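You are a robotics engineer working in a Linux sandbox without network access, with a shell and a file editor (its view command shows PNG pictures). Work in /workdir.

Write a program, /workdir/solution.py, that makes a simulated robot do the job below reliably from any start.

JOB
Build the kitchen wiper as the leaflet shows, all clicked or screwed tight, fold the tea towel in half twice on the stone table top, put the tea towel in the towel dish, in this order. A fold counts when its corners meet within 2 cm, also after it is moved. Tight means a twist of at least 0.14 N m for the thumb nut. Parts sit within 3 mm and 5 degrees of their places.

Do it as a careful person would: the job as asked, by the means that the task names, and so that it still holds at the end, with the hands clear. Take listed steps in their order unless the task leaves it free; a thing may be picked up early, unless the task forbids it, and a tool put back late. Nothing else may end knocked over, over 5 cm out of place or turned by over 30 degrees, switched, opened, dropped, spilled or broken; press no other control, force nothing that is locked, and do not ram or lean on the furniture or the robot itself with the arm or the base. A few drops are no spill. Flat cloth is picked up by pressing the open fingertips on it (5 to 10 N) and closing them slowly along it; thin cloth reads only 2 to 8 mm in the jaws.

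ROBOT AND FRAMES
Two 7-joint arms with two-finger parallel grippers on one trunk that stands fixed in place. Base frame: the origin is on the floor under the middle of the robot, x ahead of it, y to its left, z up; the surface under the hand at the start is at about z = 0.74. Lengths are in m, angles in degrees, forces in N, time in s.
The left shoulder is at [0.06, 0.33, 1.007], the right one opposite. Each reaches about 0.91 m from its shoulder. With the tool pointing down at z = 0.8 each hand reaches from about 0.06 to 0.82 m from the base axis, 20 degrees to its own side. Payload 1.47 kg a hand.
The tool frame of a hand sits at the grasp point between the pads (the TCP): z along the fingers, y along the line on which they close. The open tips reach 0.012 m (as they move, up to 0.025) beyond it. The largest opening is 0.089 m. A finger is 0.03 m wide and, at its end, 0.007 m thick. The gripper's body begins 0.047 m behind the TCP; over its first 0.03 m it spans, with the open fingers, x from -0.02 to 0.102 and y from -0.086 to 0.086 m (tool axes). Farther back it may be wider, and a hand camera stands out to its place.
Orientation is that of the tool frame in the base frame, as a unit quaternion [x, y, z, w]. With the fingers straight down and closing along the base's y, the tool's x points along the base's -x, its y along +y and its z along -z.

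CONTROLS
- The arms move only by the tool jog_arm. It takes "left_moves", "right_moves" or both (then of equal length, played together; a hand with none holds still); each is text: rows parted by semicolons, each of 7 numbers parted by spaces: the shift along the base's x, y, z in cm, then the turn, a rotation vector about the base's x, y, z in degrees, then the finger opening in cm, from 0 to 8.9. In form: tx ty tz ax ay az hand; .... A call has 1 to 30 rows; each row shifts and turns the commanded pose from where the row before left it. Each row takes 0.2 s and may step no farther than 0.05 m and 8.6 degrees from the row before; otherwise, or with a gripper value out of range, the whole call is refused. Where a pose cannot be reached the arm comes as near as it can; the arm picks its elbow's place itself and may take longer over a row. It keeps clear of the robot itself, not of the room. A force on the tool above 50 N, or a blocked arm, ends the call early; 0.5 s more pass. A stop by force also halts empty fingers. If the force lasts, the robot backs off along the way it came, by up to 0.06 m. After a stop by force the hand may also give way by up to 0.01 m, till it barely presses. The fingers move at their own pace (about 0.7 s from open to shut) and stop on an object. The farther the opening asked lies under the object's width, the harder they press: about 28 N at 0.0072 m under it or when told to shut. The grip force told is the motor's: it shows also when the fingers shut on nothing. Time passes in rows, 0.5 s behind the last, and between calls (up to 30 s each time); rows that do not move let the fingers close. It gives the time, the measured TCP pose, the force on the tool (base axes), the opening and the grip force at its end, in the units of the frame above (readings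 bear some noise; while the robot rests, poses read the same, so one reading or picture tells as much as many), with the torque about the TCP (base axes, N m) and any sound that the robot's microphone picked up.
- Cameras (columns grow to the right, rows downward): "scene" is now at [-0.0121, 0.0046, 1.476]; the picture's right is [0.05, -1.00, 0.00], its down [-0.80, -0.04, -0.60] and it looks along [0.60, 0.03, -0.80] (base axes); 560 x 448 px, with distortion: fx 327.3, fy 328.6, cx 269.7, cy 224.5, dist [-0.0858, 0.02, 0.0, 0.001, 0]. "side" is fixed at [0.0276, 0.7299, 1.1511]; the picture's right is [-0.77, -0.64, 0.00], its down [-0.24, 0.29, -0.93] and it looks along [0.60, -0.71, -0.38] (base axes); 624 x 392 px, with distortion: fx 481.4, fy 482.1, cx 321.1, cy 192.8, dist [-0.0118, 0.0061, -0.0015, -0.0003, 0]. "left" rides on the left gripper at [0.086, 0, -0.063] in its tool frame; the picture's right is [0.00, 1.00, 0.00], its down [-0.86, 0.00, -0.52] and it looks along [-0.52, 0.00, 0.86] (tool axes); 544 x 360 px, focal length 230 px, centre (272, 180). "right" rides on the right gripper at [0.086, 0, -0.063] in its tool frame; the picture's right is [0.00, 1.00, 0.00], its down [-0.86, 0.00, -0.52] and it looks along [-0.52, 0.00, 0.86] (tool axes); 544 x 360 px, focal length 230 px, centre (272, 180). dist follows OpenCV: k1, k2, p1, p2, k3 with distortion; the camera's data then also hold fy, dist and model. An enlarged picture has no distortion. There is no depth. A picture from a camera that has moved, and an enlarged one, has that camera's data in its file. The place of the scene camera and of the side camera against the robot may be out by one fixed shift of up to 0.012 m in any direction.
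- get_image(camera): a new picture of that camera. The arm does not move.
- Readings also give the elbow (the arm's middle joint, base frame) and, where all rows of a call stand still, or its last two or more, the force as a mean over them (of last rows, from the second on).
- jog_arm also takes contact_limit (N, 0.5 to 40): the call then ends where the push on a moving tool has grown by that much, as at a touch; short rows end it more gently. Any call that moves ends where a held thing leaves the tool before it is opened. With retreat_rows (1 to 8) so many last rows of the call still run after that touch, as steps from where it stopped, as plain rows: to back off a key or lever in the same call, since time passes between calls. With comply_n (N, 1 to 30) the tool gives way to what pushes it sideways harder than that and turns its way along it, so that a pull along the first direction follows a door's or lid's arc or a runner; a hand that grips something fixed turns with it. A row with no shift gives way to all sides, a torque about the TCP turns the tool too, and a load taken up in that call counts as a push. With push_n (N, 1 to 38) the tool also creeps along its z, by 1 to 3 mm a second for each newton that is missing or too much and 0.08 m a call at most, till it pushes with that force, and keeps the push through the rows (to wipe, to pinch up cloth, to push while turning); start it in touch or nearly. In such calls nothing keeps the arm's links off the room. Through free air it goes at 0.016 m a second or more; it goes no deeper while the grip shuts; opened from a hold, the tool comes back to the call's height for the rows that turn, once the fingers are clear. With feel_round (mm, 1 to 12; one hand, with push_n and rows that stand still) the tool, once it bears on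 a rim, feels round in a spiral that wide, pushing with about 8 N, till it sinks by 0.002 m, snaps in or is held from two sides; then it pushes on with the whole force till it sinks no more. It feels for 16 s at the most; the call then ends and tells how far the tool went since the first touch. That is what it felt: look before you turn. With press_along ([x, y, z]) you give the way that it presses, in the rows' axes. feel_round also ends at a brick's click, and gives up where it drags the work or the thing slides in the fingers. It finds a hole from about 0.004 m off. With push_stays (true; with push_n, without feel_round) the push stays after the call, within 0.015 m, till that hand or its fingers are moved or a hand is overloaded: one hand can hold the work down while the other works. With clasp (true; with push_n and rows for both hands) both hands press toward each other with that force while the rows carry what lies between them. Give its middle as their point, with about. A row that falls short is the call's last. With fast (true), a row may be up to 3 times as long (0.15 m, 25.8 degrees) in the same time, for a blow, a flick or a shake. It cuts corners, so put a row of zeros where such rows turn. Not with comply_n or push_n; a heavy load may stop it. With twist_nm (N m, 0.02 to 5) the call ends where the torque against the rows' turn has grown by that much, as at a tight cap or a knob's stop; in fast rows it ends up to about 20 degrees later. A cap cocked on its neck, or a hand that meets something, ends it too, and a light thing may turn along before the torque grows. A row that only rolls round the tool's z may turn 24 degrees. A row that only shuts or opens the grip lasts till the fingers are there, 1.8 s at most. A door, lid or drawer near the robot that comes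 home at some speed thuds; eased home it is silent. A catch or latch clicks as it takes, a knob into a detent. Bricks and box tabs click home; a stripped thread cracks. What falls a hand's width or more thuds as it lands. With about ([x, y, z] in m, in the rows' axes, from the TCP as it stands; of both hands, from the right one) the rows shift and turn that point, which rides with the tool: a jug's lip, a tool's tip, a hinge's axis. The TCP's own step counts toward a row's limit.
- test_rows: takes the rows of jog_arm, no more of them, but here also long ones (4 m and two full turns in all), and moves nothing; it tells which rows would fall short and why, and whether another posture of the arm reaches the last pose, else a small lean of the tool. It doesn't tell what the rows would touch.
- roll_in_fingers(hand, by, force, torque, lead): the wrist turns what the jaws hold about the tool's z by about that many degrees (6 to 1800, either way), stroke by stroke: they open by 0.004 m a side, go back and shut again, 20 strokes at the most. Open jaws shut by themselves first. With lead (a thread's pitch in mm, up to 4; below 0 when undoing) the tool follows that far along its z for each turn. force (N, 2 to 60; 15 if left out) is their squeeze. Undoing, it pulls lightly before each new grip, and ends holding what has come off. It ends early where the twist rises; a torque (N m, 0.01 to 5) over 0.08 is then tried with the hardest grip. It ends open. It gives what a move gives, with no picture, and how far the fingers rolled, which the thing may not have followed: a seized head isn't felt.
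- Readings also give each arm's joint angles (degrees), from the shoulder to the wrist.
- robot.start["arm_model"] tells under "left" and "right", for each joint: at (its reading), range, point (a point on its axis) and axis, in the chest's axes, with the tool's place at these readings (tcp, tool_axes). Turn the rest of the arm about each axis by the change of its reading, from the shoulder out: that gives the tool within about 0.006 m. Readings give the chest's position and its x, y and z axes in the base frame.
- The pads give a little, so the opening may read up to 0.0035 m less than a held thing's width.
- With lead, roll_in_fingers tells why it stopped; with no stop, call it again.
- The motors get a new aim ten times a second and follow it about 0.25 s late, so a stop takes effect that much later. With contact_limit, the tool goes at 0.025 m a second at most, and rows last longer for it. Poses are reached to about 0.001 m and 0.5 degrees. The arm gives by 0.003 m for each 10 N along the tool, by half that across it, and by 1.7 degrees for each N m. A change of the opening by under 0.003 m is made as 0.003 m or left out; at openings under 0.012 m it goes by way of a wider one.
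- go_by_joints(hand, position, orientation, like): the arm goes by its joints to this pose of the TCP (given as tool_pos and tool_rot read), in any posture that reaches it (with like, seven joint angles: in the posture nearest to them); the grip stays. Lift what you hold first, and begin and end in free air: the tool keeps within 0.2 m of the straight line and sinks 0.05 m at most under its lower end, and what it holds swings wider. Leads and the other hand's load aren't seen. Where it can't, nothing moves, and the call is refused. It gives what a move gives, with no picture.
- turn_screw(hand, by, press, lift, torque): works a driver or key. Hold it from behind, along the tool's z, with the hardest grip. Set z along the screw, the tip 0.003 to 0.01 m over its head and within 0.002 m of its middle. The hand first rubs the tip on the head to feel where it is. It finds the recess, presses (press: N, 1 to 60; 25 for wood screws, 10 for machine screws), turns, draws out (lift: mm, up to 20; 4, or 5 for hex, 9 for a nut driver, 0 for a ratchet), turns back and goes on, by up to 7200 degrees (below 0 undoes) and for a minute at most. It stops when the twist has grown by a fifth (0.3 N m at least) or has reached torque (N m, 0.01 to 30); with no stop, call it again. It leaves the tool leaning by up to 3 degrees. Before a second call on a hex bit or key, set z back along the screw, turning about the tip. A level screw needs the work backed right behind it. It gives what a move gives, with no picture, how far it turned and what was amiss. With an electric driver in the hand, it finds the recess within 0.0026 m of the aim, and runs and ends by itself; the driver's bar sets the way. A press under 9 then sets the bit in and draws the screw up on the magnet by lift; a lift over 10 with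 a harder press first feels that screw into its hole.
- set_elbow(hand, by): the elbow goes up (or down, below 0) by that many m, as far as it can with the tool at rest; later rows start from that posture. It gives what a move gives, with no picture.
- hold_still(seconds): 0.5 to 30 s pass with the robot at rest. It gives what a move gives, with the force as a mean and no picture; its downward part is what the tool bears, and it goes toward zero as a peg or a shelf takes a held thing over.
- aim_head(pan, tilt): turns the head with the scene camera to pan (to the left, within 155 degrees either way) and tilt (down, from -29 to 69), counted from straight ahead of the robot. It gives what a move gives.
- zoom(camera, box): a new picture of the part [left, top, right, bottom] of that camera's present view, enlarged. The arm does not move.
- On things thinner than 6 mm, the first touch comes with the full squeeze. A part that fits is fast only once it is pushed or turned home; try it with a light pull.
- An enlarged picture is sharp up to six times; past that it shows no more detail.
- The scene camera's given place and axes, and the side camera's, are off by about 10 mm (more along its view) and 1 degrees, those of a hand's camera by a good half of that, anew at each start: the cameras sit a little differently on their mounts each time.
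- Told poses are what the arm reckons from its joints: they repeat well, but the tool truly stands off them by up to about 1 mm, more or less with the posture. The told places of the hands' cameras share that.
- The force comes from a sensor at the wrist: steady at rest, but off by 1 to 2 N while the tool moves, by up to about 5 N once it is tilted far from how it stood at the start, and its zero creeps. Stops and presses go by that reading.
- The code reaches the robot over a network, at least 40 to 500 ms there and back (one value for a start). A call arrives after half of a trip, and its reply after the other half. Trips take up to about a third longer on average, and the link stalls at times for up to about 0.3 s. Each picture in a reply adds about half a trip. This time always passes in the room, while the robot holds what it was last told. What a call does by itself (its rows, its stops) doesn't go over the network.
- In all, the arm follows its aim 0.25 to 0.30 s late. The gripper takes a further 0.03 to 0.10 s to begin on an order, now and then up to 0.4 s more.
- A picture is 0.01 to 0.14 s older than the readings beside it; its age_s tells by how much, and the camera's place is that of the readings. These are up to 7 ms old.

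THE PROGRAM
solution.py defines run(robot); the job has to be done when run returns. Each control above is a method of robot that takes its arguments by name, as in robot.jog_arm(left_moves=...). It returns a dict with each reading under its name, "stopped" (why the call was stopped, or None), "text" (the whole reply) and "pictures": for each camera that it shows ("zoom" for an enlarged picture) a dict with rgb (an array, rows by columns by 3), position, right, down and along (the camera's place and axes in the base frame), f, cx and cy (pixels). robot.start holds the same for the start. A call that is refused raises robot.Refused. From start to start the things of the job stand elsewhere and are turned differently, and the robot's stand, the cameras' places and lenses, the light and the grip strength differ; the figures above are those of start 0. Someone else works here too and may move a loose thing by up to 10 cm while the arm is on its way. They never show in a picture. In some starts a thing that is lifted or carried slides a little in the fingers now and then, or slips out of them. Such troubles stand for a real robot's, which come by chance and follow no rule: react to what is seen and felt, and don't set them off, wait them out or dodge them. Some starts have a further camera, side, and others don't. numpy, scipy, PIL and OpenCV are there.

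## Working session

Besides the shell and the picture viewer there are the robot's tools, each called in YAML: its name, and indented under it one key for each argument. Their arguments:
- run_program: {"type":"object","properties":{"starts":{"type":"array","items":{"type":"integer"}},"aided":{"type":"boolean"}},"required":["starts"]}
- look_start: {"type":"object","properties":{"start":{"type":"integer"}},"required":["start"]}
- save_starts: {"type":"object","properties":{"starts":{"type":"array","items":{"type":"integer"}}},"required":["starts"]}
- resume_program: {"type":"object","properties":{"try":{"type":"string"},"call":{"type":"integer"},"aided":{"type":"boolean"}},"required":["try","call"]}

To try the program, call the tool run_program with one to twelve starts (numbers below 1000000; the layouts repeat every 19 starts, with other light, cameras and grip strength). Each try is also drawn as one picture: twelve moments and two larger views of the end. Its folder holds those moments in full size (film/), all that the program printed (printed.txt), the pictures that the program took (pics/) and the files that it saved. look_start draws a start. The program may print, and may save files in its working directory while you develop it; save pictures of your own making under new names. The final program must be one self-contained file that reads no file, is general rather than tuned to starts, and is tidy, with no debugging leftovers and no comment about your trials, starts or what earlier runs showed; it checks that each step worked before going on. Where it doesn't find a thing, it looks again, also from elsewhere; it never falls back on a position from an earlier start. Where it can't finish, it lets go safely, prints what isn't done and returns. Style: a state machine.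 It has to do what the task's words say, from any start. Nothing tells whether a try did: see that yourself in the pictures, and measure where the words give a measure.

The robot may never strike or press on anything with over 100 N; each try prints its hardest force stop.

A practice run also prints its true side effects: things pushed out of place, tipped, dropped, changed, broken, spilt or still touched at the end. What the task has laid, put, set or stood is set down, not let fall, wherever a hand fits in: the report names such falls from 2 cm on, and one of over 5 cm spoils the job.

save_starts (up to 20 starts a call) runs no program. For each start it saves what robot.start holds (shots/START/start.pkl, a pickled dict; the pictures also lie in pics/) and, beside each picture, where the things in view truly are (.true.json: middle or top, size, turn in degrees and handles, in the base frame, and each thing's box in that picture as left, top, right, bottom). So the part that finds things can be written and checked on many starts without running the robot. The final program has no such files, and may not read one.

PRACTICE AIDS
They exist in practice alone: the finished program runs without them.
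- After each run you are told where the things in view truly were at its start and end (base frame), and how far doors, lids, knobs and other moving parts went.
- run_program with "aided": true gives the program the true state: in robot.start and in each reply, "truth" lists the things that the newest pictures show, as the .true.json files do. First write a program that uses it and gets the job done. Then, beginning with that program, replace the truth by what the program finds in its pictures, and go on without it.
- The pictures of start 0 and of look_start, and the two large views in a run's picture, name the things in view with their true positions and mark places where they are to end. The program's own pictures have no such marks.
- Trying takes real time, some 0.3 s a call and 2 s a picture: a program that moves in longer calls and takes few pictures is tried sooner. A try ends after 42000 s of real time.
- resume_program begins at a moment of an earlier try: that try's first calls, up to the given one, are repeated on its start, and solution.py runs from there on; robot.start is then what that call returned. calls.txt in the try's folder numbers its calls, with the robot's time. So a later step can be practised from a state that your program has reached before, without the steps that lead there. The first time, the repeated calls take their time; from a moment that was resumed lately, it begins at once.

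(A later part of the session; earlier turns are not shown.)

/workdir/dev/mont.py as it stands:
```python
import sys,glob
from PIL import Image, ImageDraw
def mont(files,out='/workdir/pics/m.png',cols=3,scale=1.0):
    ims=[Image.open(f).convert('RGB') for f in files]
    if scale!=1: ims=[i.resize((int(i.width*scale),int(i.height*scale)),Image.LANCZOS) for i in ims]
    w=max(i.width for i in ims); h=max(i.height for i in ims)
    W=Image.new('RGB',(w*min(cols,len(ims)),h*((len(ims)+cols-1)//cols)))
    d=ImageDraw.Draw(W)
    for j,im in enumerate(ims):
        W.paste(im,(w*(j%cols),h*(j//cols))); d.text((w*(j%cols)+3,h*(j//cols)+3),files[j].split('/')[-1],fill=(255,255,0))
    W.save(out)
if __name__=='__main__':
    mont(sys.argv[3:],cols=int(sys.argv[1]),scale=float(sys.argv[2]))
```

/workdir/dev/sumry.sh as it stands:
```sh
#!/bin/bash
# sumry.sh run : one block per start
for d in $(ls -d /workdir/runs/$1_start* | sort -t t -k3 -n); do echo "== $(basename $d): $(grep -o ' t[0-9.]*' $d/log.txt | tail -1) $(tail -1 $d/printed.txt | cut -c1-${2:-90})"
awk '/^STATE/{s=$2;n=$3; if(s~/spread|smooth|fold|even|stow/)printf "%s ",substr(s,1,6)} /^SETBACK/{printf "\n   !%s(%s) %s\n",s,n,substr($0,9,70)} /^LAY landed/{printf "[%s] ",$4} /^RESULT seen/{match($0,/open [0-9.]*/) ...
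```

```bash
cd /workdir/dev; cat p6_wiper.py p8_survey.py
```

```text
# ---------------------------------------------------------------- building the wiper

HEAD_ROOMS = [block((-127, 127), (-34, 26), (0,)), block((-22, 22), (-34, 36), (0,))]
WIPER_ROOMS = HEAD_ROOMS + [block((-36, 36), (0, 210), (0,))]
WORK_POINTS = np.array([(-108, 0, 0), (108, 0, 0), (0, EYE, 0)]) * MM
SNAP_KINDS, PRESSES = (BUTTON, PAD, EYELET), (14, 22, 30, 38)
ASIDE = 0.36
SNUG, TIGHT = 0.08, 0.19
STROKE_END, NUT_OPENING = ROLL_MARGIN + 10, 0.030


def intrudes(points, places, yaw, rooms):
    """For each place, whether one of the points lies in the rooms of a thing put there."""
    axes = turn_z(yaw)[:2, :2]
    local = (points[:, :2] @ axes)[None] - (places[:, :2] @ axes)[:, None]
    return np.any([np.all((local > room[0, :2]) & (local < room[-1, :2]), axis=2).any(axis=1) for room in rooms], axis=0)


def room_round(kind, margin):
    low, high = kind.tops.min(axis=0) - margin, kind.tops.max(axis=0) + margin
    return block((low[0], high[0]), (low[1], high[1]), (0,)) / MM


def thinned(points, step=0.008):
    return points[np.unique((points[:, :2] / step).round(), axis=0, return_index=True)[1]]


class Builder:
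    """Knows how each step of the leaflet is done. The left hand builds; the right one may fetch."""

    def __init__(self, hands):
        self.hands, self.bench = hands, hands.bench
        self.arm = hands.body.left
        self.step = 0
        self.site = None

    @property
    def seat(self):
        return SEATS[self.step]

    @property
    def snapped(self):
        return any("snap" in sound or "click" in sound for sound in self.hands.body.sounds)

    def places(self):
        grid = np.meshgrid(np.arange(self.bench.front, 0.76, 0.015), np.arange(-0.2, self.bench.left_end, 0.015), TABLE_Z)
        return np.stack(grid, axis=-1).reshape(-1, 3)

    def has_room(self, places, yaw, rooms, obstacles):
        """For each place, whether the rooms lie on the table, short of the leaflet and of the obstacles."""
        corners = places[:, None] + np.vstack(rooms) @ turn_z(yaw).T
        fits = ((corners[..., 0] > self.bench.front + 0.005) & (corners[..., 1] < self.bench.left_end)
                & (self.bench.leaflet.foot.local(corners)[..., 0] < -0.04)).all(axis=1)
        fits[fits] = ~intrudes(thinned(obstacles), places[fits], yaw, rooms)
        return fits

    def reach_cost(self, points):
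        reach = np.hypot(*np.moveaxis(points - self.arm.shoulder, -1, 0)[:2])
        return (np.maximum(reach - 0.58, 0) / 0.1) ** 2 + (np.maximum(0.33 - reach, 0) / 0.07) ** 2 \
            + 100 * ((reach > 0.69) | (reach < 0.25))

    def site_cost(self, places, yaw, whole, ignored):
        """How much trouble it is to build at each place, up to the buttons or the whole wiper."""
        rooms = [room + 0.003 * np.sign(room) for room in (WIPER_ROOMS if whole else HEAD_ROOMS)]
        cost = 100.0 * ~self.has_room(places, yaw, rooms, np.vstack([self.bench.towel, self.bench.dish.tops]))
        cost += self.reach_cost(places[:, None] + WORK_POINTS[:2 + whole] @ turn_z(yaw).T).max(axis=1)
        for part in self.bench.parts:
            if part.kind is not ignored:
                own = rooms if part.kind in (NUT, PAD, EYELET) else rooms[:len(HEAD_ROOMS)]
                cost += (1 if part.kind.is_round else 8) * intrudes(thinned(part.tops, 0.004), places, yaw, own)
        azimuths = np.degrees(np.arctan2(*(places - self.arm.shoulder)[:, 1::-1].T))
        return cost + whole * np.maximum(abs(wrap(yaw + 90 - azimuths)) - 130, 0) / 20

    def choose_site(self):
        """The place for the coming steps that is easy to reach and needs the fewest things moved."""
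        here, options = self.bench.work.frame, []
        choices = [(here.pos[None], here.yaw + turn, True) for turn in ((0, 180) if self.step == 0 else (0,))]
        near = self.places()[self.reach_cost(self.places()) < 1]
        for places, yaw, stays in choices + [(near, yaw, False) for yaw in range(0, 360, 15)]:
            ignored = self.seat.kind if stays else None
            cost = self.site_cost(places, yaw, True, ignored)
            if self.step < HANDLE_STEP:
                cost = np.minimum(cost, self.site_cost(places, yaw, False, ignored) + 1.2)
            if not stays:
                cost += 1 + np.hypot(*(places - here.pos)[:, :2].T) + abs(wrap(yaw - here.yaw, 360 if self.step else 180)) / 360
            options.append((cost.min(), Frame.level(places[np.argmin(cost)], yaw)))
        cost, self.site = min(options, key=lambda option: option[0])
        log("site", round(cost, 2), self.site.pos, round(self.site.yaw), "from", here.pos, round(here.yaw))
        if cost > 50:
            raise Setback("there is no room to build the wiper")

    @property
    def rooms(self):
        return HEAD_ROOMS if self.step < HANDLE_STEP else WIPER_ROOMS

    def fetching_grasp(self, part):
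        """The best grasp by either hand; a leaning hand reaches farther."""
        for awkward in (False, True):
            grasps = [grasp for arm in self.hands.body.arms for grasp in self.hands.grasps(part, arm, awkward)]
            if grasps:
                return min(grasps, key=lambda grasp: grasp.cost + 5 * (grasp.arm is not self.arm))
        raise Setback(f"no hand can get at the {part.kind.name}")

    def free_spot(self, grasp):
        """A place near the held part, off the building site, where the left hand can grip it well."""
        part = grasp.part
        rooms = [room_round(part.kind, 0.028 if part.kind.is_round else 0.012)]
        site = self.site.world([point for room in (WIPER_ROOMS if part.kind in (NUT, PAD, EYELET) else HEAD_ROOMS) for point in
                                itertools.product(*(np.arange(low, high + 1e-6, 0.012) for low, high in zip(room[0], room[-1])))])
        obstacles, options = np.vstack([self.bench.obstacles(part, sheet=False), site]), []
        start = grasp.frame.yaw
        for turn in range(-180, 180, 15):
            places = self.places()
            places = places[self.has_room(places, start + turn, rooms, obstacles)]
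            for place in places[np.argsort(np.hypot(*(places - part.frame.pos)[:, :2].T))][::3]:
                spot = Part(part.kind, Frame.level(place, start + turn))
                radial = not part.kind.is_round and abs(wrap(
                    spot.frame.yaw + part.kind.grip_yaw - self.arm.azimuth(spot.middle), 180)) < 40
                cost = distance(spot.middle, part.middle) / 0.1 + abs(turn) / 90 + self.reach_cost(spot.middle)
                if cost < 50 and not radial and can_take(grasp.arm, grasp.tool_for(spot.frame)):
                    options.append((cost, spot.frame))
        for _, frame in sorted(options, key=lambda option: option[0]):
            if hand_gaps(grasp.tool_for(frame), grasp.opening, self.bench.obstacles(part)).min() > 4 * MM:
                return frame
        raise Setback(f"there is no free spot for the {part.kind.name}")

    def in_the_way(self, frame):
        return [part for part in self.bench.parts if intrudes(part.tops, frame.pos[None], frame.yaw, self.rooms)[0]]

    def site_frames(self):
        """The frames that the work may have on its site; the bare head is the same either way round."""
        return [self.site @ Frame.level([0, 0, 0], turn) for turn in ((0, 180) if self.step == 0 else (0,))]

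    def move_work(self):
        """Put the work on its site, or halfway where the wrist cannot turn it that far."""
        self.hands.pick(self.bench.work, self.fetching_grasp)
        grasp = self.hands.load
        goals = [frame for frame in self.site_frames() if can_take(grasp.arm, grasp.tool_for(frame))]
        goal = min(goals, key=lambda frame: abs(grasp.arm.roll(grasp.tool_for(frame)) - grasp.arm.roll(grasp.tool)), default=None)
        self.hands.put_down(goal or self.free_spot(grasp))

    def set_aside(self):
        """Put the finished wiper where it leaves the most room for the towel."""
        self.hands.pick(self.bench.work, self.fetching_grasp)
        grasp, options = self.hands.load, []
        obstacles = self.bench.obstacles(grasp.part, sheet=False)
        for yaw in range(0, 360, 15):
            places = self.places()
            for place in places[self.has_room(places, yaw, WIPER_ROOMS, obstacles)]:
                frame = Frame.level(place, yaw)
                tool = grasp.tool_for(frame)
                if can_take(grasp.arm, tool, 0.03) and self.reach_cost(tool.pos) < 1:
                    turn = abs(grasp.arm.roll(tool) - grasp.arm.roll(grasp.tool))
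                    options.append((min(frame.world(np.vstack(WIPER_ROOMS))[:, 1].min(), ASIDE) - turn / 4000, frame))
        self.hands.put_down(max(options, key=lambda option: option[0], default=(0, grasp.part.frame))[1])

    def work_is_on_site(self):
        work = self.bench.work
        for frame in self.site_frames():
            if distance(work.frame.pos, frame.pos) < 0.006 and abs(wrap(work.frame.yaw - frame.yaw)) < 3:
                work.frame = Frame.level(work.frame.pos, work.frame.yaw + self.site.yaw - frame.yaw)
                return True
        return False

    def seat_frames(self, grasp, margin=8.0):
        """The frames that the part may have on its seat and that the hand can give it, best first."""
        obstacles = self.bench.leaflet.sheet(60, 45)
        frames = [frame for frame in self.seat.frames(self.bench.work.frame)
                  if can_take(self.arm, grasp.tool_for(frame))
                  and abs(self.arm.roll(grasp.tool_for(frame)) - 180) < 180 - ROLL_MARGIN - margin
                  and hand_gaps(grasp.tool_for(frame), grasp.opening, obstacles).min() > 0.008]
        return sorted(frames, key=lambda frame: abs(self.arm.roll(grasp.tool_for(frame)) - 180))

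    def fitting_grasps(self, part):
        """The grasps with which the left hand can put the part on its seat, best first."""
        grasps = [replace(grasp, fits=True) for grasp in self.hands.grasps(part, self.arm) if self.seat_frames(grasp)]
        return sorted(grasps, key=lambda grasp: grasp.cost + abs(
            self.arm.roll(grasp.tool_for(self.seat_frames(grasp)[0])) - self.arm.roll(grasp.tool)) / 60)

    def best_grasp(self, part):
        return (self.fitting_grasps(part) or [self.fetching_grasp(part)])[0]

    def next_part(self):
        parts = [part for part in self.bench.parts if part.kind is self.seat.kind]
        if not parts:
            raise Lost(f"a {self.seat.kind.name} is missing")
        return min(parts, key=lambda part: distance(part.middle, self.bench.work.middle) + (not self.fitting_grasps(part)))

    def bring(self):
        """Measure the work from beside the held part; returns the part's frame on its seat."""
        hands, work, grasp = self.hands, self.bench.work, self.hands.load
        above = (self.seat.entry + 12) * MM
        for _ in range(3):
            before = work.frame
            hands.carry(self.seat_frame(grasp).raised(above).shifted(before.axes @ self.seat.aside * MM))
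            hands.look_at(self.arm, work, bearer_shape(self.step), Part(grasp.part.kind, grasp.frame).solids)
            if distance(before.pos, work.frame.pos) < 0.008:
                break
        if any(self.seat.aside):
            hands.carry(self.seat_frame(grasp).raised(above))
        hands.measure_hold()
        return self.seat_frame(grasp)

    def seat_frame(self, grasp):
        frames = self.seat_frames(grasp, 0.0)
        if not frames:
            raise Setback(f"the hand cannot bring the {grasp.part.kind.name} to its place")
        return frames[0]

    def insert(self, frame):
        """Lower the held part onto its pegs; returns whether it went on."""
        arm, seat = self.arm, self.seat
        seated = self.hands.load.tool_for(frame)
        self.hands.move_load(arm.path([seated.raised((seat.entry + 10) * MM)]))
        self.hands.body.sounds.clear()
        arm.come_down_to(seated.raised((seat.entry + 3) * MM))
        log("  off", (arm.pose.pos - seated.pos) * 1000, rotation_vector(arm.pose.axes @ seated.axes.T))
        bottom = Frame(at_height(arm.aim.pos, seated.pos[2] - MM), arm.aim.axes)
        for _ in range(3):
            touch = arm.lower(bottom, 5, 0.002) - MM
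            log("  left", (arm.pose.pos - seated.pos) * 1000)
            if seat.kind in SNAP_KINDS or touch > seat.rest * MM:
                arm.push(10)
                log("  pushed", (arm.pose.pos - seated.pos) * 1000)
            left = arm.pose.pos[2] - seated.pos[2]
            if left < seat.rest * MM or touch - left < 4 * MM:
                break
        if not grips(arm, seat.kind):
            raise Lost(f"the {seat.kind.name} slipped out of the fingers")
        return left < seat.rest * MM

    def over_top(self, height):
        """The pose with shut fingertips this high over the top of the seated part."""
        top = self.bench.work.frame.world((np.add(self.seat.place, self.seat.press_at) + self.seat.kind.height * UP) * MM)
        return tool_frame(top + (tip_length(0.0) + height) * UP, yaw_and_lean(self.arm.aim)[0])

    def feel_top(self):
        """Touch the part's top with shut fingers; returns how much too high it stands."""
        arm = self.arm
        arm.reach(self.over_top(0.014))
        arm.stay(opening=0.0)
        excess = arm.lower(self.over_top(-0.003), 4, 0.003) - 0.003
        log("  top", excess * 1000)
        return excess

    def press_home(self):
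        """Press on the part's top, harder and harder, until it snaps in; returns whether it is home."""
        arm = self.arm
        self.feel_top()
        for before, force in zip((0, *PRESSES), PRESSES):
            arm.push(force, before)
            if self.snapped:
                break
        excess = arm.pose.pos[2] - self.over_top(0).pos[2]
        log("  pressed", force, self.snapped, excess * 1000)
        arm.back_off(0.03)
        return self.snapped or abs(excess + 0.8 * MM) < 0.6 * MM

    def stroke(self, angle, rate, push, twist):
        """Turn the nut, pressing so that the work cannot turn along; returns whether it got stuck."""
        arm = self.arm
        arm.stay(opening=0.0)
        if not grips(arm, NUT):
            raise Lost("the thumb nut is not between the fingers")
        unloaded = arm.aim.pos
        arm.move(arm.aim.shifted(arm.drawn_in(push) - GIVE * push * UP))
        stopped = arm.spin(min(angle, arm.roll(arm.aim) - STROKE_END), rate, twist_nm=twist)["stopped"]
        plate = self.seat.frames(self.bench.work.frame)[0].pos[2]
        scraping = arm.pose.pos[2] - tip_length(arm.width) < plate + 0.7 * MM
        arm.move(Frame(unloaded, arm.aim.axes))
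        arm.stay(opening=NUT_OPENING)
        return "torque" in (stopped or "") and not scraping

    def screw_down(self):
        """Run the nut down its stud in long strokes, then tighten it slowly."""
        arm, place = self.arm, self.seat.frames(self.bench.work.frame)[0].pos
        grip = place + (tip_length(NUT.grip_width * MM) + 0.0065) * UP
        if self.hands.load:
            self.hands.load = None
            self.stroke(360, 23, 11, SNUG)
        else:
            arm.reach(tool_frame(grip + 0.025 * UP, yaw_and_lean(arm.aim)[0]), opening=NUT_OPENING)
            if arm.lower(tool_frame(grip, yaw_and_lean(arm.aim)[0]), 4) > 2 * MM:
                raise Lost("the fingers met something on their way to the thumb nut")
        snug, slow_strokes = False, 0
        for _ in range(18):
            arm.move(tool_frame(grip, yaw_and_lean(arm.aim)[0]))
            arm.spin(min(0.0, arm.roll(arm.aim) - (STROKE_END + 45 if snug else 360 - STROKE_END)))
            if not snug:
                snug = self.stroke(360, 23, 11, SNUG)
            elif self.stroke(40, 2.5, 16, TIGHT):
                return
            else:
                slow_strokes += 1
                snug = slow_strokes % 2 == 1
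        raise Setback("the thumb nut does not get tight")

    def go_to_seat(self):
        """Bring the empty hand over the place of this step."""
        seat = self.seat
        for frame in seat.frames(self.bench.work.frame):
            point = frame.world(np.array([*seat.kind.grip_point, 0]) * MM)
            tool = tool_frame(at_height(point, TRAVEL_Z), frame.yaw + seat.kind.grip_yaw)
            for pose in (tool, tool @ Frame.level([0, 0, 0], 180)):
                if can_take(self.arm, pose) and hand_gaps(pose, WIDE_OPEN, self.bench.obstacles()).min() > 0.005:
                    return self.hands.go(self.arm, pose, 0.04)
        raise Setback("the hand cannot get over the work")

    def height_on_seat(self):
        """How far over its place the part of this step is seen on the work; None if it is not there."""
        work, kind = self.bench.work, self.seat.kind
        seen = Part(work.kind if kind.is_round else WORK_KINDS[self.step + 1], work.frame)
        self.hands.look_at(self.arm, seen, bearer_shape(self.step) if kind.is_round else seen.kind.shape)
        work.frame = seen.frame
        if not kind.is_round:
            return 0.0
        place = self.seat.frames(work.frame)[0]
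        view = self.hands.eyes[self.arm].look(place.world(kind.close_shape.points), 0.012)
        frame = follow_shape(kind.close_shape, place, view, (0.3, 0.3, 3, 0, 0, 0))
        if frame is not None and distance(frame.pos, place.pos) < 3 * MM:
            return frame.pos[2] - place.pos[2]
        return None

    def part_is_unaccounted_for(self):
        """Whether the table holds one part fewer of this step's kind than the steps left need."""
        kind, place = self.seat.kind, self.seat.frames(self.bench.work.frame)[0]
        self.bench.parts = [part for part in self.bench.parts
                            if part.kind is not kind or distance(part.frame.pos, place.pos) > 0.006]
        return sum(part.kind is kind for part in self.bench.parts) < sum(seat.kind is kind for seat in SEATS[self.step:])


# ---------------------------------------------------------------- looking over the table

FORWARD = lean_towards(0, 20)
LEFT_LOOKOUTS = [tool_frame([0.36, 0.08, 1.08], 0), tool_frame([0.60, 0.10, 1.08], 130, FORWARD),
                 tool_frame([0.64, 0.33, 1.08], 215, FORWARD), tool_frame([0.36, 0.42, 1.08], -20)]
RIGHT_LOOKOUTS = [tool_frame([0.38, -0.42, 1.08], 20), tool_frame([0.62, -0.25, 1.08], 180, FORWARD / 2),
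                  tool_frame([0.52, -0.06, 1.0], 110)]


class Surveyor:
    """Finds out where everything lies, and how the hand cameras sit."""

    def __init__(self, hands):
        self.hands, self.bench = hands, hands.bench
        self.left, self.right = hands.body.arms

    def sightings(self, views, kinds, blinds, freedom=ON_TABLE):
        low = (self.bench.front or PARTS_LOW[0], PARTS_LOW[1])
        return [(part, view.pixel_size(part.middle)) for view in views
                for part in find_parts(view, kinds, low, TABLE_HIGH, blinds, freedom)]

    def first_look(self):
        """Work out the left camera's mount, the leaflet's place and the table's edge."""
        bench, eye = self.bench, self.hands.eyes[self.left]
        self.right.take_posture(PARKING["right"])
        self.left.take_posture(LEFT_LOOKOUTS[0])
        views = self.hands.tour(self.left, LEFT_LOOKOUTS)
        rough = merged(self.sightings(views, (HANDLE, BAR, HEAD), (), (30, 30, 15, 0, 0, 20)))
        rough = [Part(part.kind, Frame.level(at_height(part.frame.pos, TABLE_Z), part.frame.yaw)) for part in rough]
        eye.error = mount_error(rough, views)
        views = eye.corrected(views)
        bench.leaflet = Leaflet.find(views)
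        bench.front = table_edge(views, (TABLE_LOW[0], -0.6), (0.56, 0.5), 0, 1) + 0.01
        self.find_parts(views, 0)
        used = bench.obstacles()[:, 1].max()
        bench.left_end = max(used, table_edge(views, (bench.front, used + 0.01), (bench.front + 0.32, 0.9), 1, -1) - 0.05)
        log("survey", eye.error.pos * 1000, rotation_vector(eye.error.axes))
        long_parts = [part for part in bench.things if not part.kind.is_round]
        near = min((part for part in long_parts if part.kind is not STRIP), key=lambda part: abs(distance(part.middle, self.left.shoulder) - 0.45))
        close = []
        for roll in (300, 220, 140, 60):
            pose = tool_frame(at_height(near.middle, 0.85), self.left.azimuth(near.middle) + roll)
            self.hands.go(self.left, bench.leaflet.kept_away(pose))
            close.append(eye.look(near.frame.world(near.kind.shape.points), 0.01))
        eye.error = mount_error(long_parts, views + close * 2)
        log("close", eye.error.pos * 1000, rotation_vector(eye.error.axes))
        views = eye.corrected(views)
        for part in long_parts:
            part.frame = fit_shape(part.kind.shape, part.frame, views, blinds=bench.blinds)[0]
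        eye = self.hands.eyes[self.right]
        right_views = self.hands.tour(self.right, RIGHT_LOOKOUTS)
        eye.error = mount_error(long_parts, right_views, measured=True)
        log("right", eye.error.pos * 1000, rotation_vector(eye.error.axes))
        right_views = eye.corrected(right_views)
        bench.towel = carved(right_views, towel_mask, (0.005, 0.02, 0.035, 0.05), bench)
        bench.dish = find_dish(right_views, bench)

    def look_again(self, step):
        """Find the work and the parts that are left anew; the right hand looks too if one is missing."""
        views = self.hands.tour(self.left, LEFT_LOOKOUTS)
        self.find_parts(views, step)
        if len(self.bench.parts) < len(SEATS) - step:
            self.find_parts(views + self.hands.tour(self.right, RIGHT_LOOKOUTS), step)

    def find_parts(self, views, step):
        bench = self.bench
        for kind in WORK_KINDS[step:step + 2]:
            works = merged(self.sightings(views, [kind], bench.blinds), 0.8 if kind is HEAD else 0.6)
            if works:
                break
        else:
            raise Lost(f"the {WORK_KINDS[step].name} was not found")
        bench.work = Part(WORK_KINDS[step], works[0].frame)
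        needed = [seat.kind for seat in SEATS[step:]]
        parts = merged(self.sightings(views, set(needed), bench.blinds + works[0].solids * (kind is not HEAD)))
        bench.parts = [part for kind in KINDS
                       for part in [part for part in parts if part.kind is kind][:needed.count(kind)]]
```

```bash
cd /workdir/dev; cp -r . /tmp/old7 2>/dev/null; mkdir -p old7; cp p*.py old7/; ./sumry.sh 067 | grep -A6 -e start21; ./sumry.sh 066 | grep -A6 -e 'start4:'; ls ../runs/067_start21/s* ../runs/066_start4/s* | tr '\n' ' '; grep -n "RESULT seen" ../runs/067_start21/log.txt | cut -c1-200
```

```text
== 067_start21:  t Not done: the first fold, the second fold, putting the tea towel in its dish.
   !check_part(7) the thumb nut is not in its place
   !check_part(7) the wiper is no longer where it was
   !check_part(7) the wiper is no longer where it was
   !check_part(11) the hanging eyelet is not in its place
.41 spread .45 spread 
   !spread_towel(12) the left hand did not pinch up the towel
== 066_start4:  t885.7 Not done: the first fold, the second fold, putting the tea towel in its dish.
.36 spread .61 spread .57 spread .64 spread .98 smooth .99 smooth .99 smooth fold_l .50 fold_c 
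   !find_dish(12) the right hand did not get where it was sent
.32 spread .32 spread 
   !spread_towel(12) the left hand lost the towel
.33 spread 
== 066_start5:  t Not done: the second fold, putting the tea towel in its dish.
../runs/066_start4/s01_plan.npz ../runs/066_start4/s01_seen.png ../runs/066_start4/s02_plan.npz ../runs/066_start4/s02_seen.png ../runs/066_start4/s03_plan.npz ../runs/066_start4/s03_seen.png ../runs/066_start4/s04_plan.npz ../runs/066_start4/s04_seen.png ../runs/066_start4/s05_plan.npz ../runs/066_start4/s05_seen.png ../runs/066_start4/s06_plan.npz ../runs/066_start4/s06_seen.png ../runs/066_start4/s07_plan.npz ../runs/066_start4/s07_seen.png ../runs/066_start4/s08_plan.npz ../runs/066_start4/s08_seen.png ../runs/066_start4/s09_plan.npz ../runs/066_start4/s09_seen.png ../runs/066_start4/s10_plan.npz ../runs/066_start4/s10_seen.png ../runs/066_start4/s11_plan.npz ../runs/066_start4/s11_seen.png ../runs/066_start4/solution.py ../runs/067_start21/s01_plan.npz ../runs/067_start21/s01_seen.png ../runs/067_start21/s02_plan.npz ../runs/067_start21/s02_seen.png ../runs/067_start21/s03_plan.npz ../runs/067_start21/s03_seen.png ../runs/067_start21/s04_plan.npz ../runs/067_start21/s04_seen.png ../runs/067_start21/s05_plan.npz ../runs/067_start21/s05_seen.png ../runs/067_start21/s06_plan.npz ../runs/067_start21/s06_seen.png ../runs/067_start21/s07_plan.npz ../runs/067_start21/s07_seen.png ../runs/067_start21/s08_plan.npz ../runs/067_start21/s08_seen.png ../runs/067_start21/s09_plan.npz ../runs/067_start21/s09_seen.png ../runs/067_start21/s10_plan.npz ../runs/067_start21/s10_seen.png ../runs/067_start21/solution.py 1031:RESULT seen [ 0.614 -0.204] open 0.41/0.42 merits [(0.58, 5.6), (0.92, 1.3)] edges 3 true [81, 189, 234, 167, 267, 200] top 47
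1054:RESULT seen [ 0.622 -0.183] open 0.45/0.45 merits [(0.92, 1.6), (0.94, 1.6)] edges 3 true [80, 250, 248, 142, 274, 202] top 48
1138:RESULT seen [ 0.633 -0.19 ] open 0.49/0.50 merits [(0.87, 3.0), (0.91, 1.7)] edges 3 true [80, 248, 257, 186, 285, 237] top 47
1161:RESULT seen [ 0.56  -0.017] open 0.57/0.58 merits [(0.93, 2.4), (0.93, 2.0)] edges 3 true [84, 252, 254, 230, 292, 272] top 42
1234:RESULT seen [0.615 0.008] open 0.80/0.81 merits [(0.94, 0.9), (0.94, 2.2), (0.79, 0.7), (0.95, 1.4)] edges 4 true [253, 254, 287, 284, 387, 377] top 7
1271:RESULT seen [0.609 0.021] open 0.89/0.90 merits [(0.94, 1.6), (0.72, 2.0), (0.67, 0.5), (0.93, 0.9)] edges 4 true [253, 256, 281, 354, 389, 422] top 19
1307:RESULT seen [0.609 0.011] open 0.98/1.00 merits [(0.95, 1.3), (0.96, 2.4), (0.95, 0.2), (0.92, 0.9)] edges 4 true [255, 256, 347, 349, 430, 433] top 12
1340:RESULT seen [0.609 0.013] open 0.99/1.00 merits [(0.96, 1.6), (0.95, 3.2), (0.91, 1.3), (0.94, 1.5)] edges 4 true [255, 257, 348, 354, 435, 434] top 8
1405:RESULT seen [ 0.536 -0.001] open 0.50/0.52 merits [(0.9, 3.2), (0.94, 1.2), (0.93, 1.5), (0.91, 1.7)] edges 2 true [3, 7, 353, 348, 354, 347] top 12
1448:RESULT seen [0.524 0.   ] open 0.47/0.49 merits [(0.94, 2.7), (0.95, 2.0), (0.93, 2.7), (0.93, 1.9)] edges 4 true [4, 4, 344, 341, 345, 340] top 32
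```

```bash
cd /workdir/dev; grep -l "only the upper" ../runs/06[3-7]*/log.txt; sed -n 1405,1460p ../runs/067_start21/log.txt | grep -v zoom | cut -c1-190; python3 mont.py 4 0.9 ../runs/067_start21/s09_seen.png ../runs/067_start21/s10_seen.png ../runs/066_start4/s08_seen.png ../runs/066_start4/s09_seen.png
```

```text
../runs/067_start21/log.txt
RESULT seen [ 0.536 -0.001] open 0.50/0.52 merits [(0.9, 3.2), (0.94, 1.2), (0.93, 1.5), (0.91, 1.7)] edges 2 true [3, 7, 353, 348, 354, 347] top 12
  size [359.8782 122.7027 354.8389 127.7902]
STATE fold_crosswise 12 
  haul [ 0.548 -0.1    0.754] 0 179 270 115
1013 t2028.9 jog_ r 14  [ 0.4845 -0.0005  0.821 ] y179.1 l12.1 F [-0.8  0.1  0.6] Tz -0.02 g 0.0501 0.1 J-1/43 
  hover 0.0
1015 t2031.0 jog_ r 1  [ 0.4848 -0.0009  0.7816] y179.1 l12.1 F [-0.9  0.3  0.6] Tz -0.03 g 0.0501 0.0 J3/38 
1016 t2032.4 jog_ r 2  [ 0.4845 -0.0007  0.7802] y179.1 l12.1 F [-0.7  0.   0.5] Tz -0.02 g 0.0501 0.1 J3/38 
1017 t2034.5 jog_ r 5 {'contact_limit': 3} [ 0.4849 -0.      0.7665] y179.1 l12.1 F [-0.8 -0.1  1.3] Tz -0.01 g 0.0501 0.4 J4/36 stopped in row 5 (right hand): TOUCH
1018 t2036.2 jog_ r 3 {'push_n': 10} [0.4851 0.0002 0.7662] y179.1 l12.2 F [-2.3 -0.6  8.8] Tz -0.01 g 0.0504 1.3 J4/36 
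  uneven -0.19 [ 0.6068  0.6333 -0.1725]
1019 t2044.4 jog_ r 11 {'push_n': 10} [0.4864 0.0004 0.7681] y179.3 l12.2 F [-0.6  0.2 10.1] Tz -0.01 g 0.0045 4.5 J4/36 
1020 t2045.7 jog_ r 1  [ 0.4847 -0.0018  0.7685] y179.4 l12.2 F [-0.7  0.4  1.1] Tz -0.02 g 0.0036 2.6 J4/36 
1021 t2047.5 jog_ r 1  [0.4862 0.0006 0.7745] y179.3 l12.1 F [-0.7  0.   0.4] Tz -0.02 g 0.0027 27.9 J4/37 
SETBACK the fingers gathered only the upper layer of the towel
CHECKPOINT 1021 recover
STATE recover 12 
1022 t2049.1 jog_ r 1  [0.4862 0.0006 0.7745] y179.3 l12.1 F [-0.8  0.   0.4] Tz -0.02 g 0.0147 0.1 J4/37 
1023 t2050.9 jog_ r 4  [0.4786 0.0004 0.8085] y179.3 l12.1 F [-0.5 -0.2 -0.1] Tz -0.02 g 0.0147 0.0 J1/41 
1024 t2052.8 jog_ r 4  [0.479  0.0004 0.8387] y179.3 l12.1 F [-0.5 -0.1  0.4] Tz -0.03 g 0.0147 0.1 J-2/44 
   wiper [0.638 0.55  0.74 ] 180.0 0.0 []
CHECKPOINT 1024 find_dish
STATE find_dish 12 
1025 t2057.3 jog_ r 17  [ 0.5932 -0.6036  1.0608] y89.7 l2.2 F [-0.6 -0.3  1. ] Tz -0.02 g 0.0888 0.0 J-42/21 
1029 t2061.8 jog_ r 6  [ 0.6052 -0.4301  1.0604] y89.6 l0.4 F [-0.7  0.   0.5] Tz -0.02 g 0.0888 0.0 J-30/24 
dish [(array([ 0.605 , -0.4909,  0.74  ]), 166, 0.8), (array([ 0.6051, -0.4909,  0.74  ]), 166, 0.8)]
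CHECKPOINT 1032 look_at_towel
STATE look_at_towel 12 
1033 t2067.4 jog_ r 10  [ 0.5363 -0.1204  1.0599] y90.2 l0.2 F [-0.7 -0.1  0.6] Tz -0.03 g 0.0888 0.1 J-14/42 
1037 t2072.0 jog_ r 6  [0.5247 0.0496 1.0601] y90.0 l2.4 F [-0.5 -0.1  0.5] Tz -0.03 g 0.0888 0.1 J11/42 
RESULT seen [0.524 0.   ] open 0.47/0.49 merits [(0.94, 2.7), (0.95, 2.0), (0.93, 2.7), (0.93, 1.9)] edges 4 true [4, 4, 344, 341, 345, 340] top 32
STATE spread_towel 12 
```

View /workdir/pics/m.png

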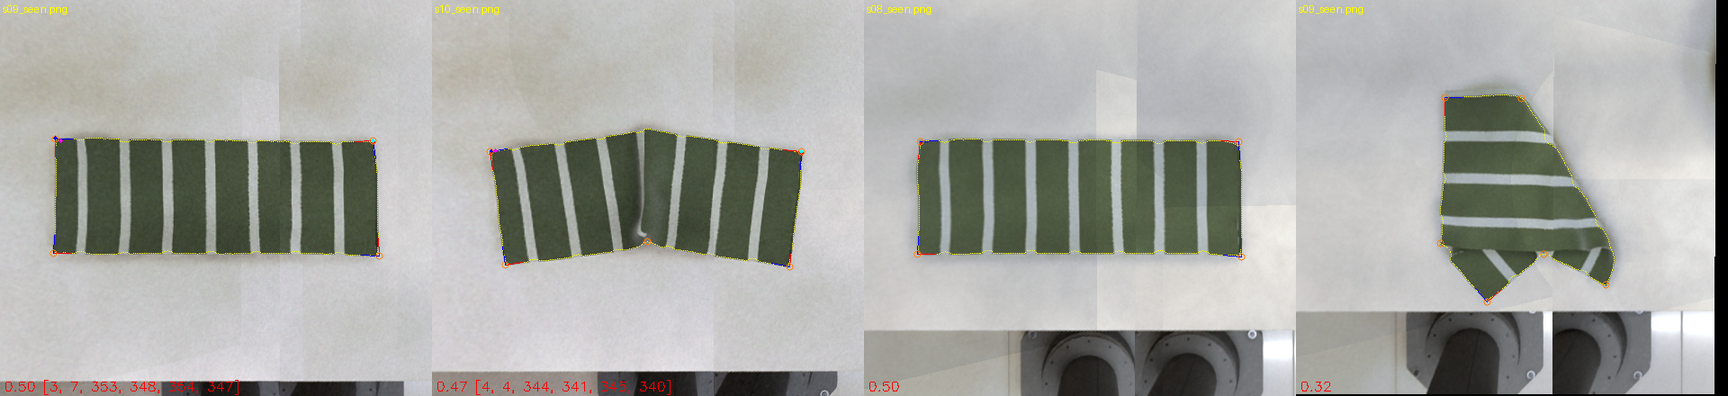

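```bash
cd /workdir/runs; for f in 06[0-7]_start*/log.txt 05[5-9]_start*/log.txt; do awk -v n=$(dirname $f) '/^STATE/{if(on)print n,s; on=($2=="fold_crosswise"); s=""; k=0} on&&/jog_/&&match($0,/ g [0-9.]* [0-9.]*/){split(substr($0,RSTART,RLENGTH),a," "); if(a[2]<0.012&&k<7){s=s sprintf(" %.1f/%d",a[2]*1000,a[3]);k++}} on&&/^LAY landed/{s=s" ["$4"]"} END{if(on)print n,s}' $f; done
```

```text
060_start6  7.6/12 5.1/5 5.1/5 5.7/4 4.9/3 4.9/2 4.9/3 [15]
061_start6  6.5/10 5.1/6 5.1/6 4.1/27 4.1/28 4.1/28 4.1/27 [11]
062_start6  5.1/7 5.1/7 5.1/7 4.1/28 4.1/28 4.1/28 4.1/28 [10]
063_start0  5.9/7 4.4/27 4.4/28 4.8/28 4.8/28 4.8/28 4.8/27 [10]
063_start15  6.1/5 6.1/3 6.1/4 4.8/27 4.4/28 4.4/28 4.4/28 [8]
063_start18  5.8/5 5.8/5 5.8/5 4.3/27 4.3/28 4.3/27 4.3/27 [8]
063_start7  5.6/5 5.6/5 5.6/5 4.9/28 4.6/27 4.6/28 4.6/27 [8]
063_start8  4.3/27 4.3/27 4.3/28 4.1/28 4.1/27 4.1/28 4.1/27 [12]
066_start1  6.0/6 6.0/5 6.0/6 6.8/9 6.8/9 6.8/9 4.8/28
066_start11  6.0/8 6.0/8 6.0/8 4.4/28 4.0/28 4.0/28 4.4/27
066_start13  4.4/28 4.4/27 4.4/28 4.4/28 4.4/27 4.4/27 4.4/27
066_start14  6.4/4 2.0/28 2.0/28 2.5/7 2.5/7 2.5/7 2.5/6
066_start17  6.0/2 5.6/2 5.6/2 6.0/8 4.4/26 4.4/27 4.8/27
066_start18  5.0/3 4.7/3 4.7/3 6.1/6 6.1/6 4.3/28 4.7/27 [13]
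066_start3  7.7/7 4.3/28 4.3/27 4.7/28 4.7/27 4.7/28 4.7/27 [6]
066_start4  4.7/3 2.0/27 2.0/27 2.0/28 2.0/27 2.0/27 2.0/27
066_start5  6.2/5 6.2/5 5.9/5 6.2/7 4.3/28 4.3/27 4.7/27 [11]
066_start6  4.3/28 4.1/27 4.1/27 4.3/27 4.1/28 4.1/28 4.1/28 [9]
067_start11  4.0/27 4.0/28 4.0/27 3.6/27 3.6/27 3.6/28 3.6/27 [5]
067_start12  6.4/9 4.4/27 4.4/28 4.4/27 4.0/28 4.0/27 4.0/27 [7]
067_start16  6.9/8 6.0/7 6.0/7 4.5/27 4.5/28 4.5/28 4.5/27 [8]
067_start20  6.5/8 4.0/27 4.0/28 4.5/28 4.5/28 4.5/28 4.5/27 [10]
067_start21  4.5/4 3.6/2 2.7/27
067_start32  3.9/27 3.5/27 3.5/27 4.3/27 3.9/28 3.9/27 3.9/27 [8]
067_start33  6.4/6 4.4/27 4.4/27 4.8/27 4.4/27 4.4/28 4.4/27 [7]
067_start6  6.7/8 6.5/7 6.5/6 4.3/27 4.3/27 4.3/27 4.3/28 [9]
055_start6  5.7/5 5.1/5 5.1/5 3.5/28 3.5/28 3.5/27 3.5/27
056_start6  4.3/28 4.3/27 4.3/27 3.5/28 3.5/28 3.5/28 3.5/27
057_start6  5.1/6 5.1/6 5.1/6 4.1/28 4.1/28 4.1/28 4.1/27
058_start6  5.1/5 5.1/5 5.1/5 4.1/27 4.1/27 4.1/27 4.1/28
059_start6  4.3/28 4.3/28 4.3/27 4.1/28 4.1/28 4.1/27 4.1/27
```

```bash
cd /workdir/dev; ./sumry.sh 066 | grep -A4 -e 'start14:'; awk '/^STATE fold_crosswise/{f=1} f' ../runs/066_start14/log.txt | grep -v zoom | head -30 | cut -c1-170; grep -n "green" p2_vision.py
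```

```text
== 066_start14:  t817.4 Not done: the first fold, the second fold, putting the tea towel in its dish.
.40 spread .46 spread 
   !spread_towel(12) the left hand did not pinch up the towel
.45 spread .48 spread .97 smooth .97 smooth .99 smooth fold_l .50 fold_c 
   !find_dish(12) the right hand did not get where it was sent
STATE fold_crosswise 12 
  haul [ 0.602 -0.1    0.754] 0 179 270 117
354 t595.4 jog_ r 14  [0.4871 0.002  0.8206] y178.7 l11.9 F [-0.1 -0.4  0.2] Tz -0.02 g 0.0501 0.1 J-1/43 
  hover 0.0
356 t596.5 jog_ r 1  [0.4861 0.001  0.7805] y178.6 l11.9 F [ 0.  -0.4  0.3] Tz -0.02 g 0.0501 0.1 J2/39 
357 t597.5 jog_ r 2  [0.4863 0.001  0.7809] y178.6 l11.9 F [-0.1 -0.4  0.2] Tz -0.02 g 0.0501 0.1 J2/39 
358 t599.0 jog_ r 4 {'contact_limit': 3} [0.4868 0.001  0.7676] y178.6 l11.9 F [ 0.  -0.3  1.5] Tz -0.02 g 0.0501 0.5 J3/38 stopped in row 4 (right hand): TOUCH
359 t600.2 jog_ r 3 {'push_n': 10} [0.4875 0.002  0.7671] y178.7 l12.1 F [-1.8 -1.8  9.6] Tz -0.02 g 0.0504 1.8 J3/37 
  uneven 0.36 [0.9172 0.6778 0.7911]
360 t608.0 jog_ r 11 {'push_n': 10} [0.4885 0.0021 0.7693] y178.8 l12.2 F [-0.5 -0.6 10.2] Tz -0.01 g 0.0064 4.3 J3/37 
361 t609.4 jog_ r 1  [0.4869 0.0002 0.7696] y178.8 l12.1 F [ 0.2 -0.4  1.1] Tz -0.01 g 0.002 28.2 J3/38 
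362 t610.2 jog_ r 1  [0.4881 0.0019 0.7755] y178.8 l12.1 F [-0.1 -0.3  0.1] Tz -0.01 g 0.002 28.0 J3/38 
363 t611.4 jog_ r 1  [0.4879 0.002  0.7755] y178.8 l12.1 F [-0.1 -0.3  0. ] Tz -0.02 g 0.0504 0.0 J3/38 
364 t612.2 jog_ r 1  [0.4873 0.0021 0.8048] y178.8 l12.1 F [ 0.  -0.5 -0.1] Tz -0.04 g 0.0504 0.0 J0/41 
365 t613.2 jog_ r 2  [0.531  0.0009 0.7939] y178.4 l0.4 F [0.  0.  0.3] Tz -0.01 g 0.0504 0.1 J-0/42 
366 t614.8 jog_ r 5 {'contact_limit': 5} [0.5331 0.0002 0.7694] y178.9 l0.0 F [-0.1  0.   0.3] Tz 0.0 g 0.0504 0.0 J1/40 
367 t620.5 jog_ r 1  [0.5321 0.0001 0.7693] y178.9 l0.0 F [0.1 0.  0.1] Tz -0.01 g 0.0025 7.1 J1/40 
368 t627.1 jog_ r 30  [ 0.3651 -0.1003  0.9953] y-90.0 l29.9 F [0.2 0.2 0. ] Tz 0.04 g 0.0025 7.1 J-48/86 
369 t628.7 jog_ r 5  [ 0.365  -0.1002  0.9953] y-90.0 l29.8 F [0.2 0.3 0.1] Tz 0.03 g 0.0025 7.1 J-48/86 
370 get_image scene None
371 t631.2 jog_ r 9  [ 0.3645 -0.1     0.7997] y-89.8 l30.0 F [ 0.   0.2 -0.1] Tz 0.02 g 0.0025 6.9 J-30/63 
372 t636.1 jog_ r 21  [ 0.6022 -0.1002  0.7993] y-90.0 l29.9 F [-0.2  0.1 -0.2] Tz 0.02 g 0.0025 6.6 J3/43 
373 get_image scene None
374 t637.8 jog_ r 2 {'contact_limit': 4} [ 0.6146 -0.1003  0.7804] y-90.2 l27.1 F [-0.1  0.4  0.4] Tz 0.04 g 0.0025 7.2 J2/42 
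375 get_image scene None
376 t638.9 jog_ r 1  [ 0.6146 -0.1003  0.7804] y-90.2 l27.1 F [0.1 0.5 0.6] Tz 0.03 g 0.0143 0.2 J2/42 
377 t641.0 jog_ r 4  [ 0.6289 -0.1021  0.8102] y-90.2 l26.7 F [0.2 0.2 0.2] Tz 0.03 g 0.0143 0.1 J14/22 
378 t641.8 jog_ r 4  [ 0.6288 -0.1018  0.8105] y-90.2 l26.7 F [0.  0.1 0.3] Tz 0.01 g 0.0143 0.0 J14/22 right hand out of reach, approached as far as the arm can: row 1 (
CHECKPOINT 378 find_dish
STATE find_dish 12 
9:# Mixes of red, green and blue that are high on a part and low round it. The table is (1, 1, 1).
92:        red, green, blue = pixels.T
93:        stone = (abs(red / green - 1.05) < 0.14) & (abs(blue / green - 0.89) < 0.13) & (green > 60)
```

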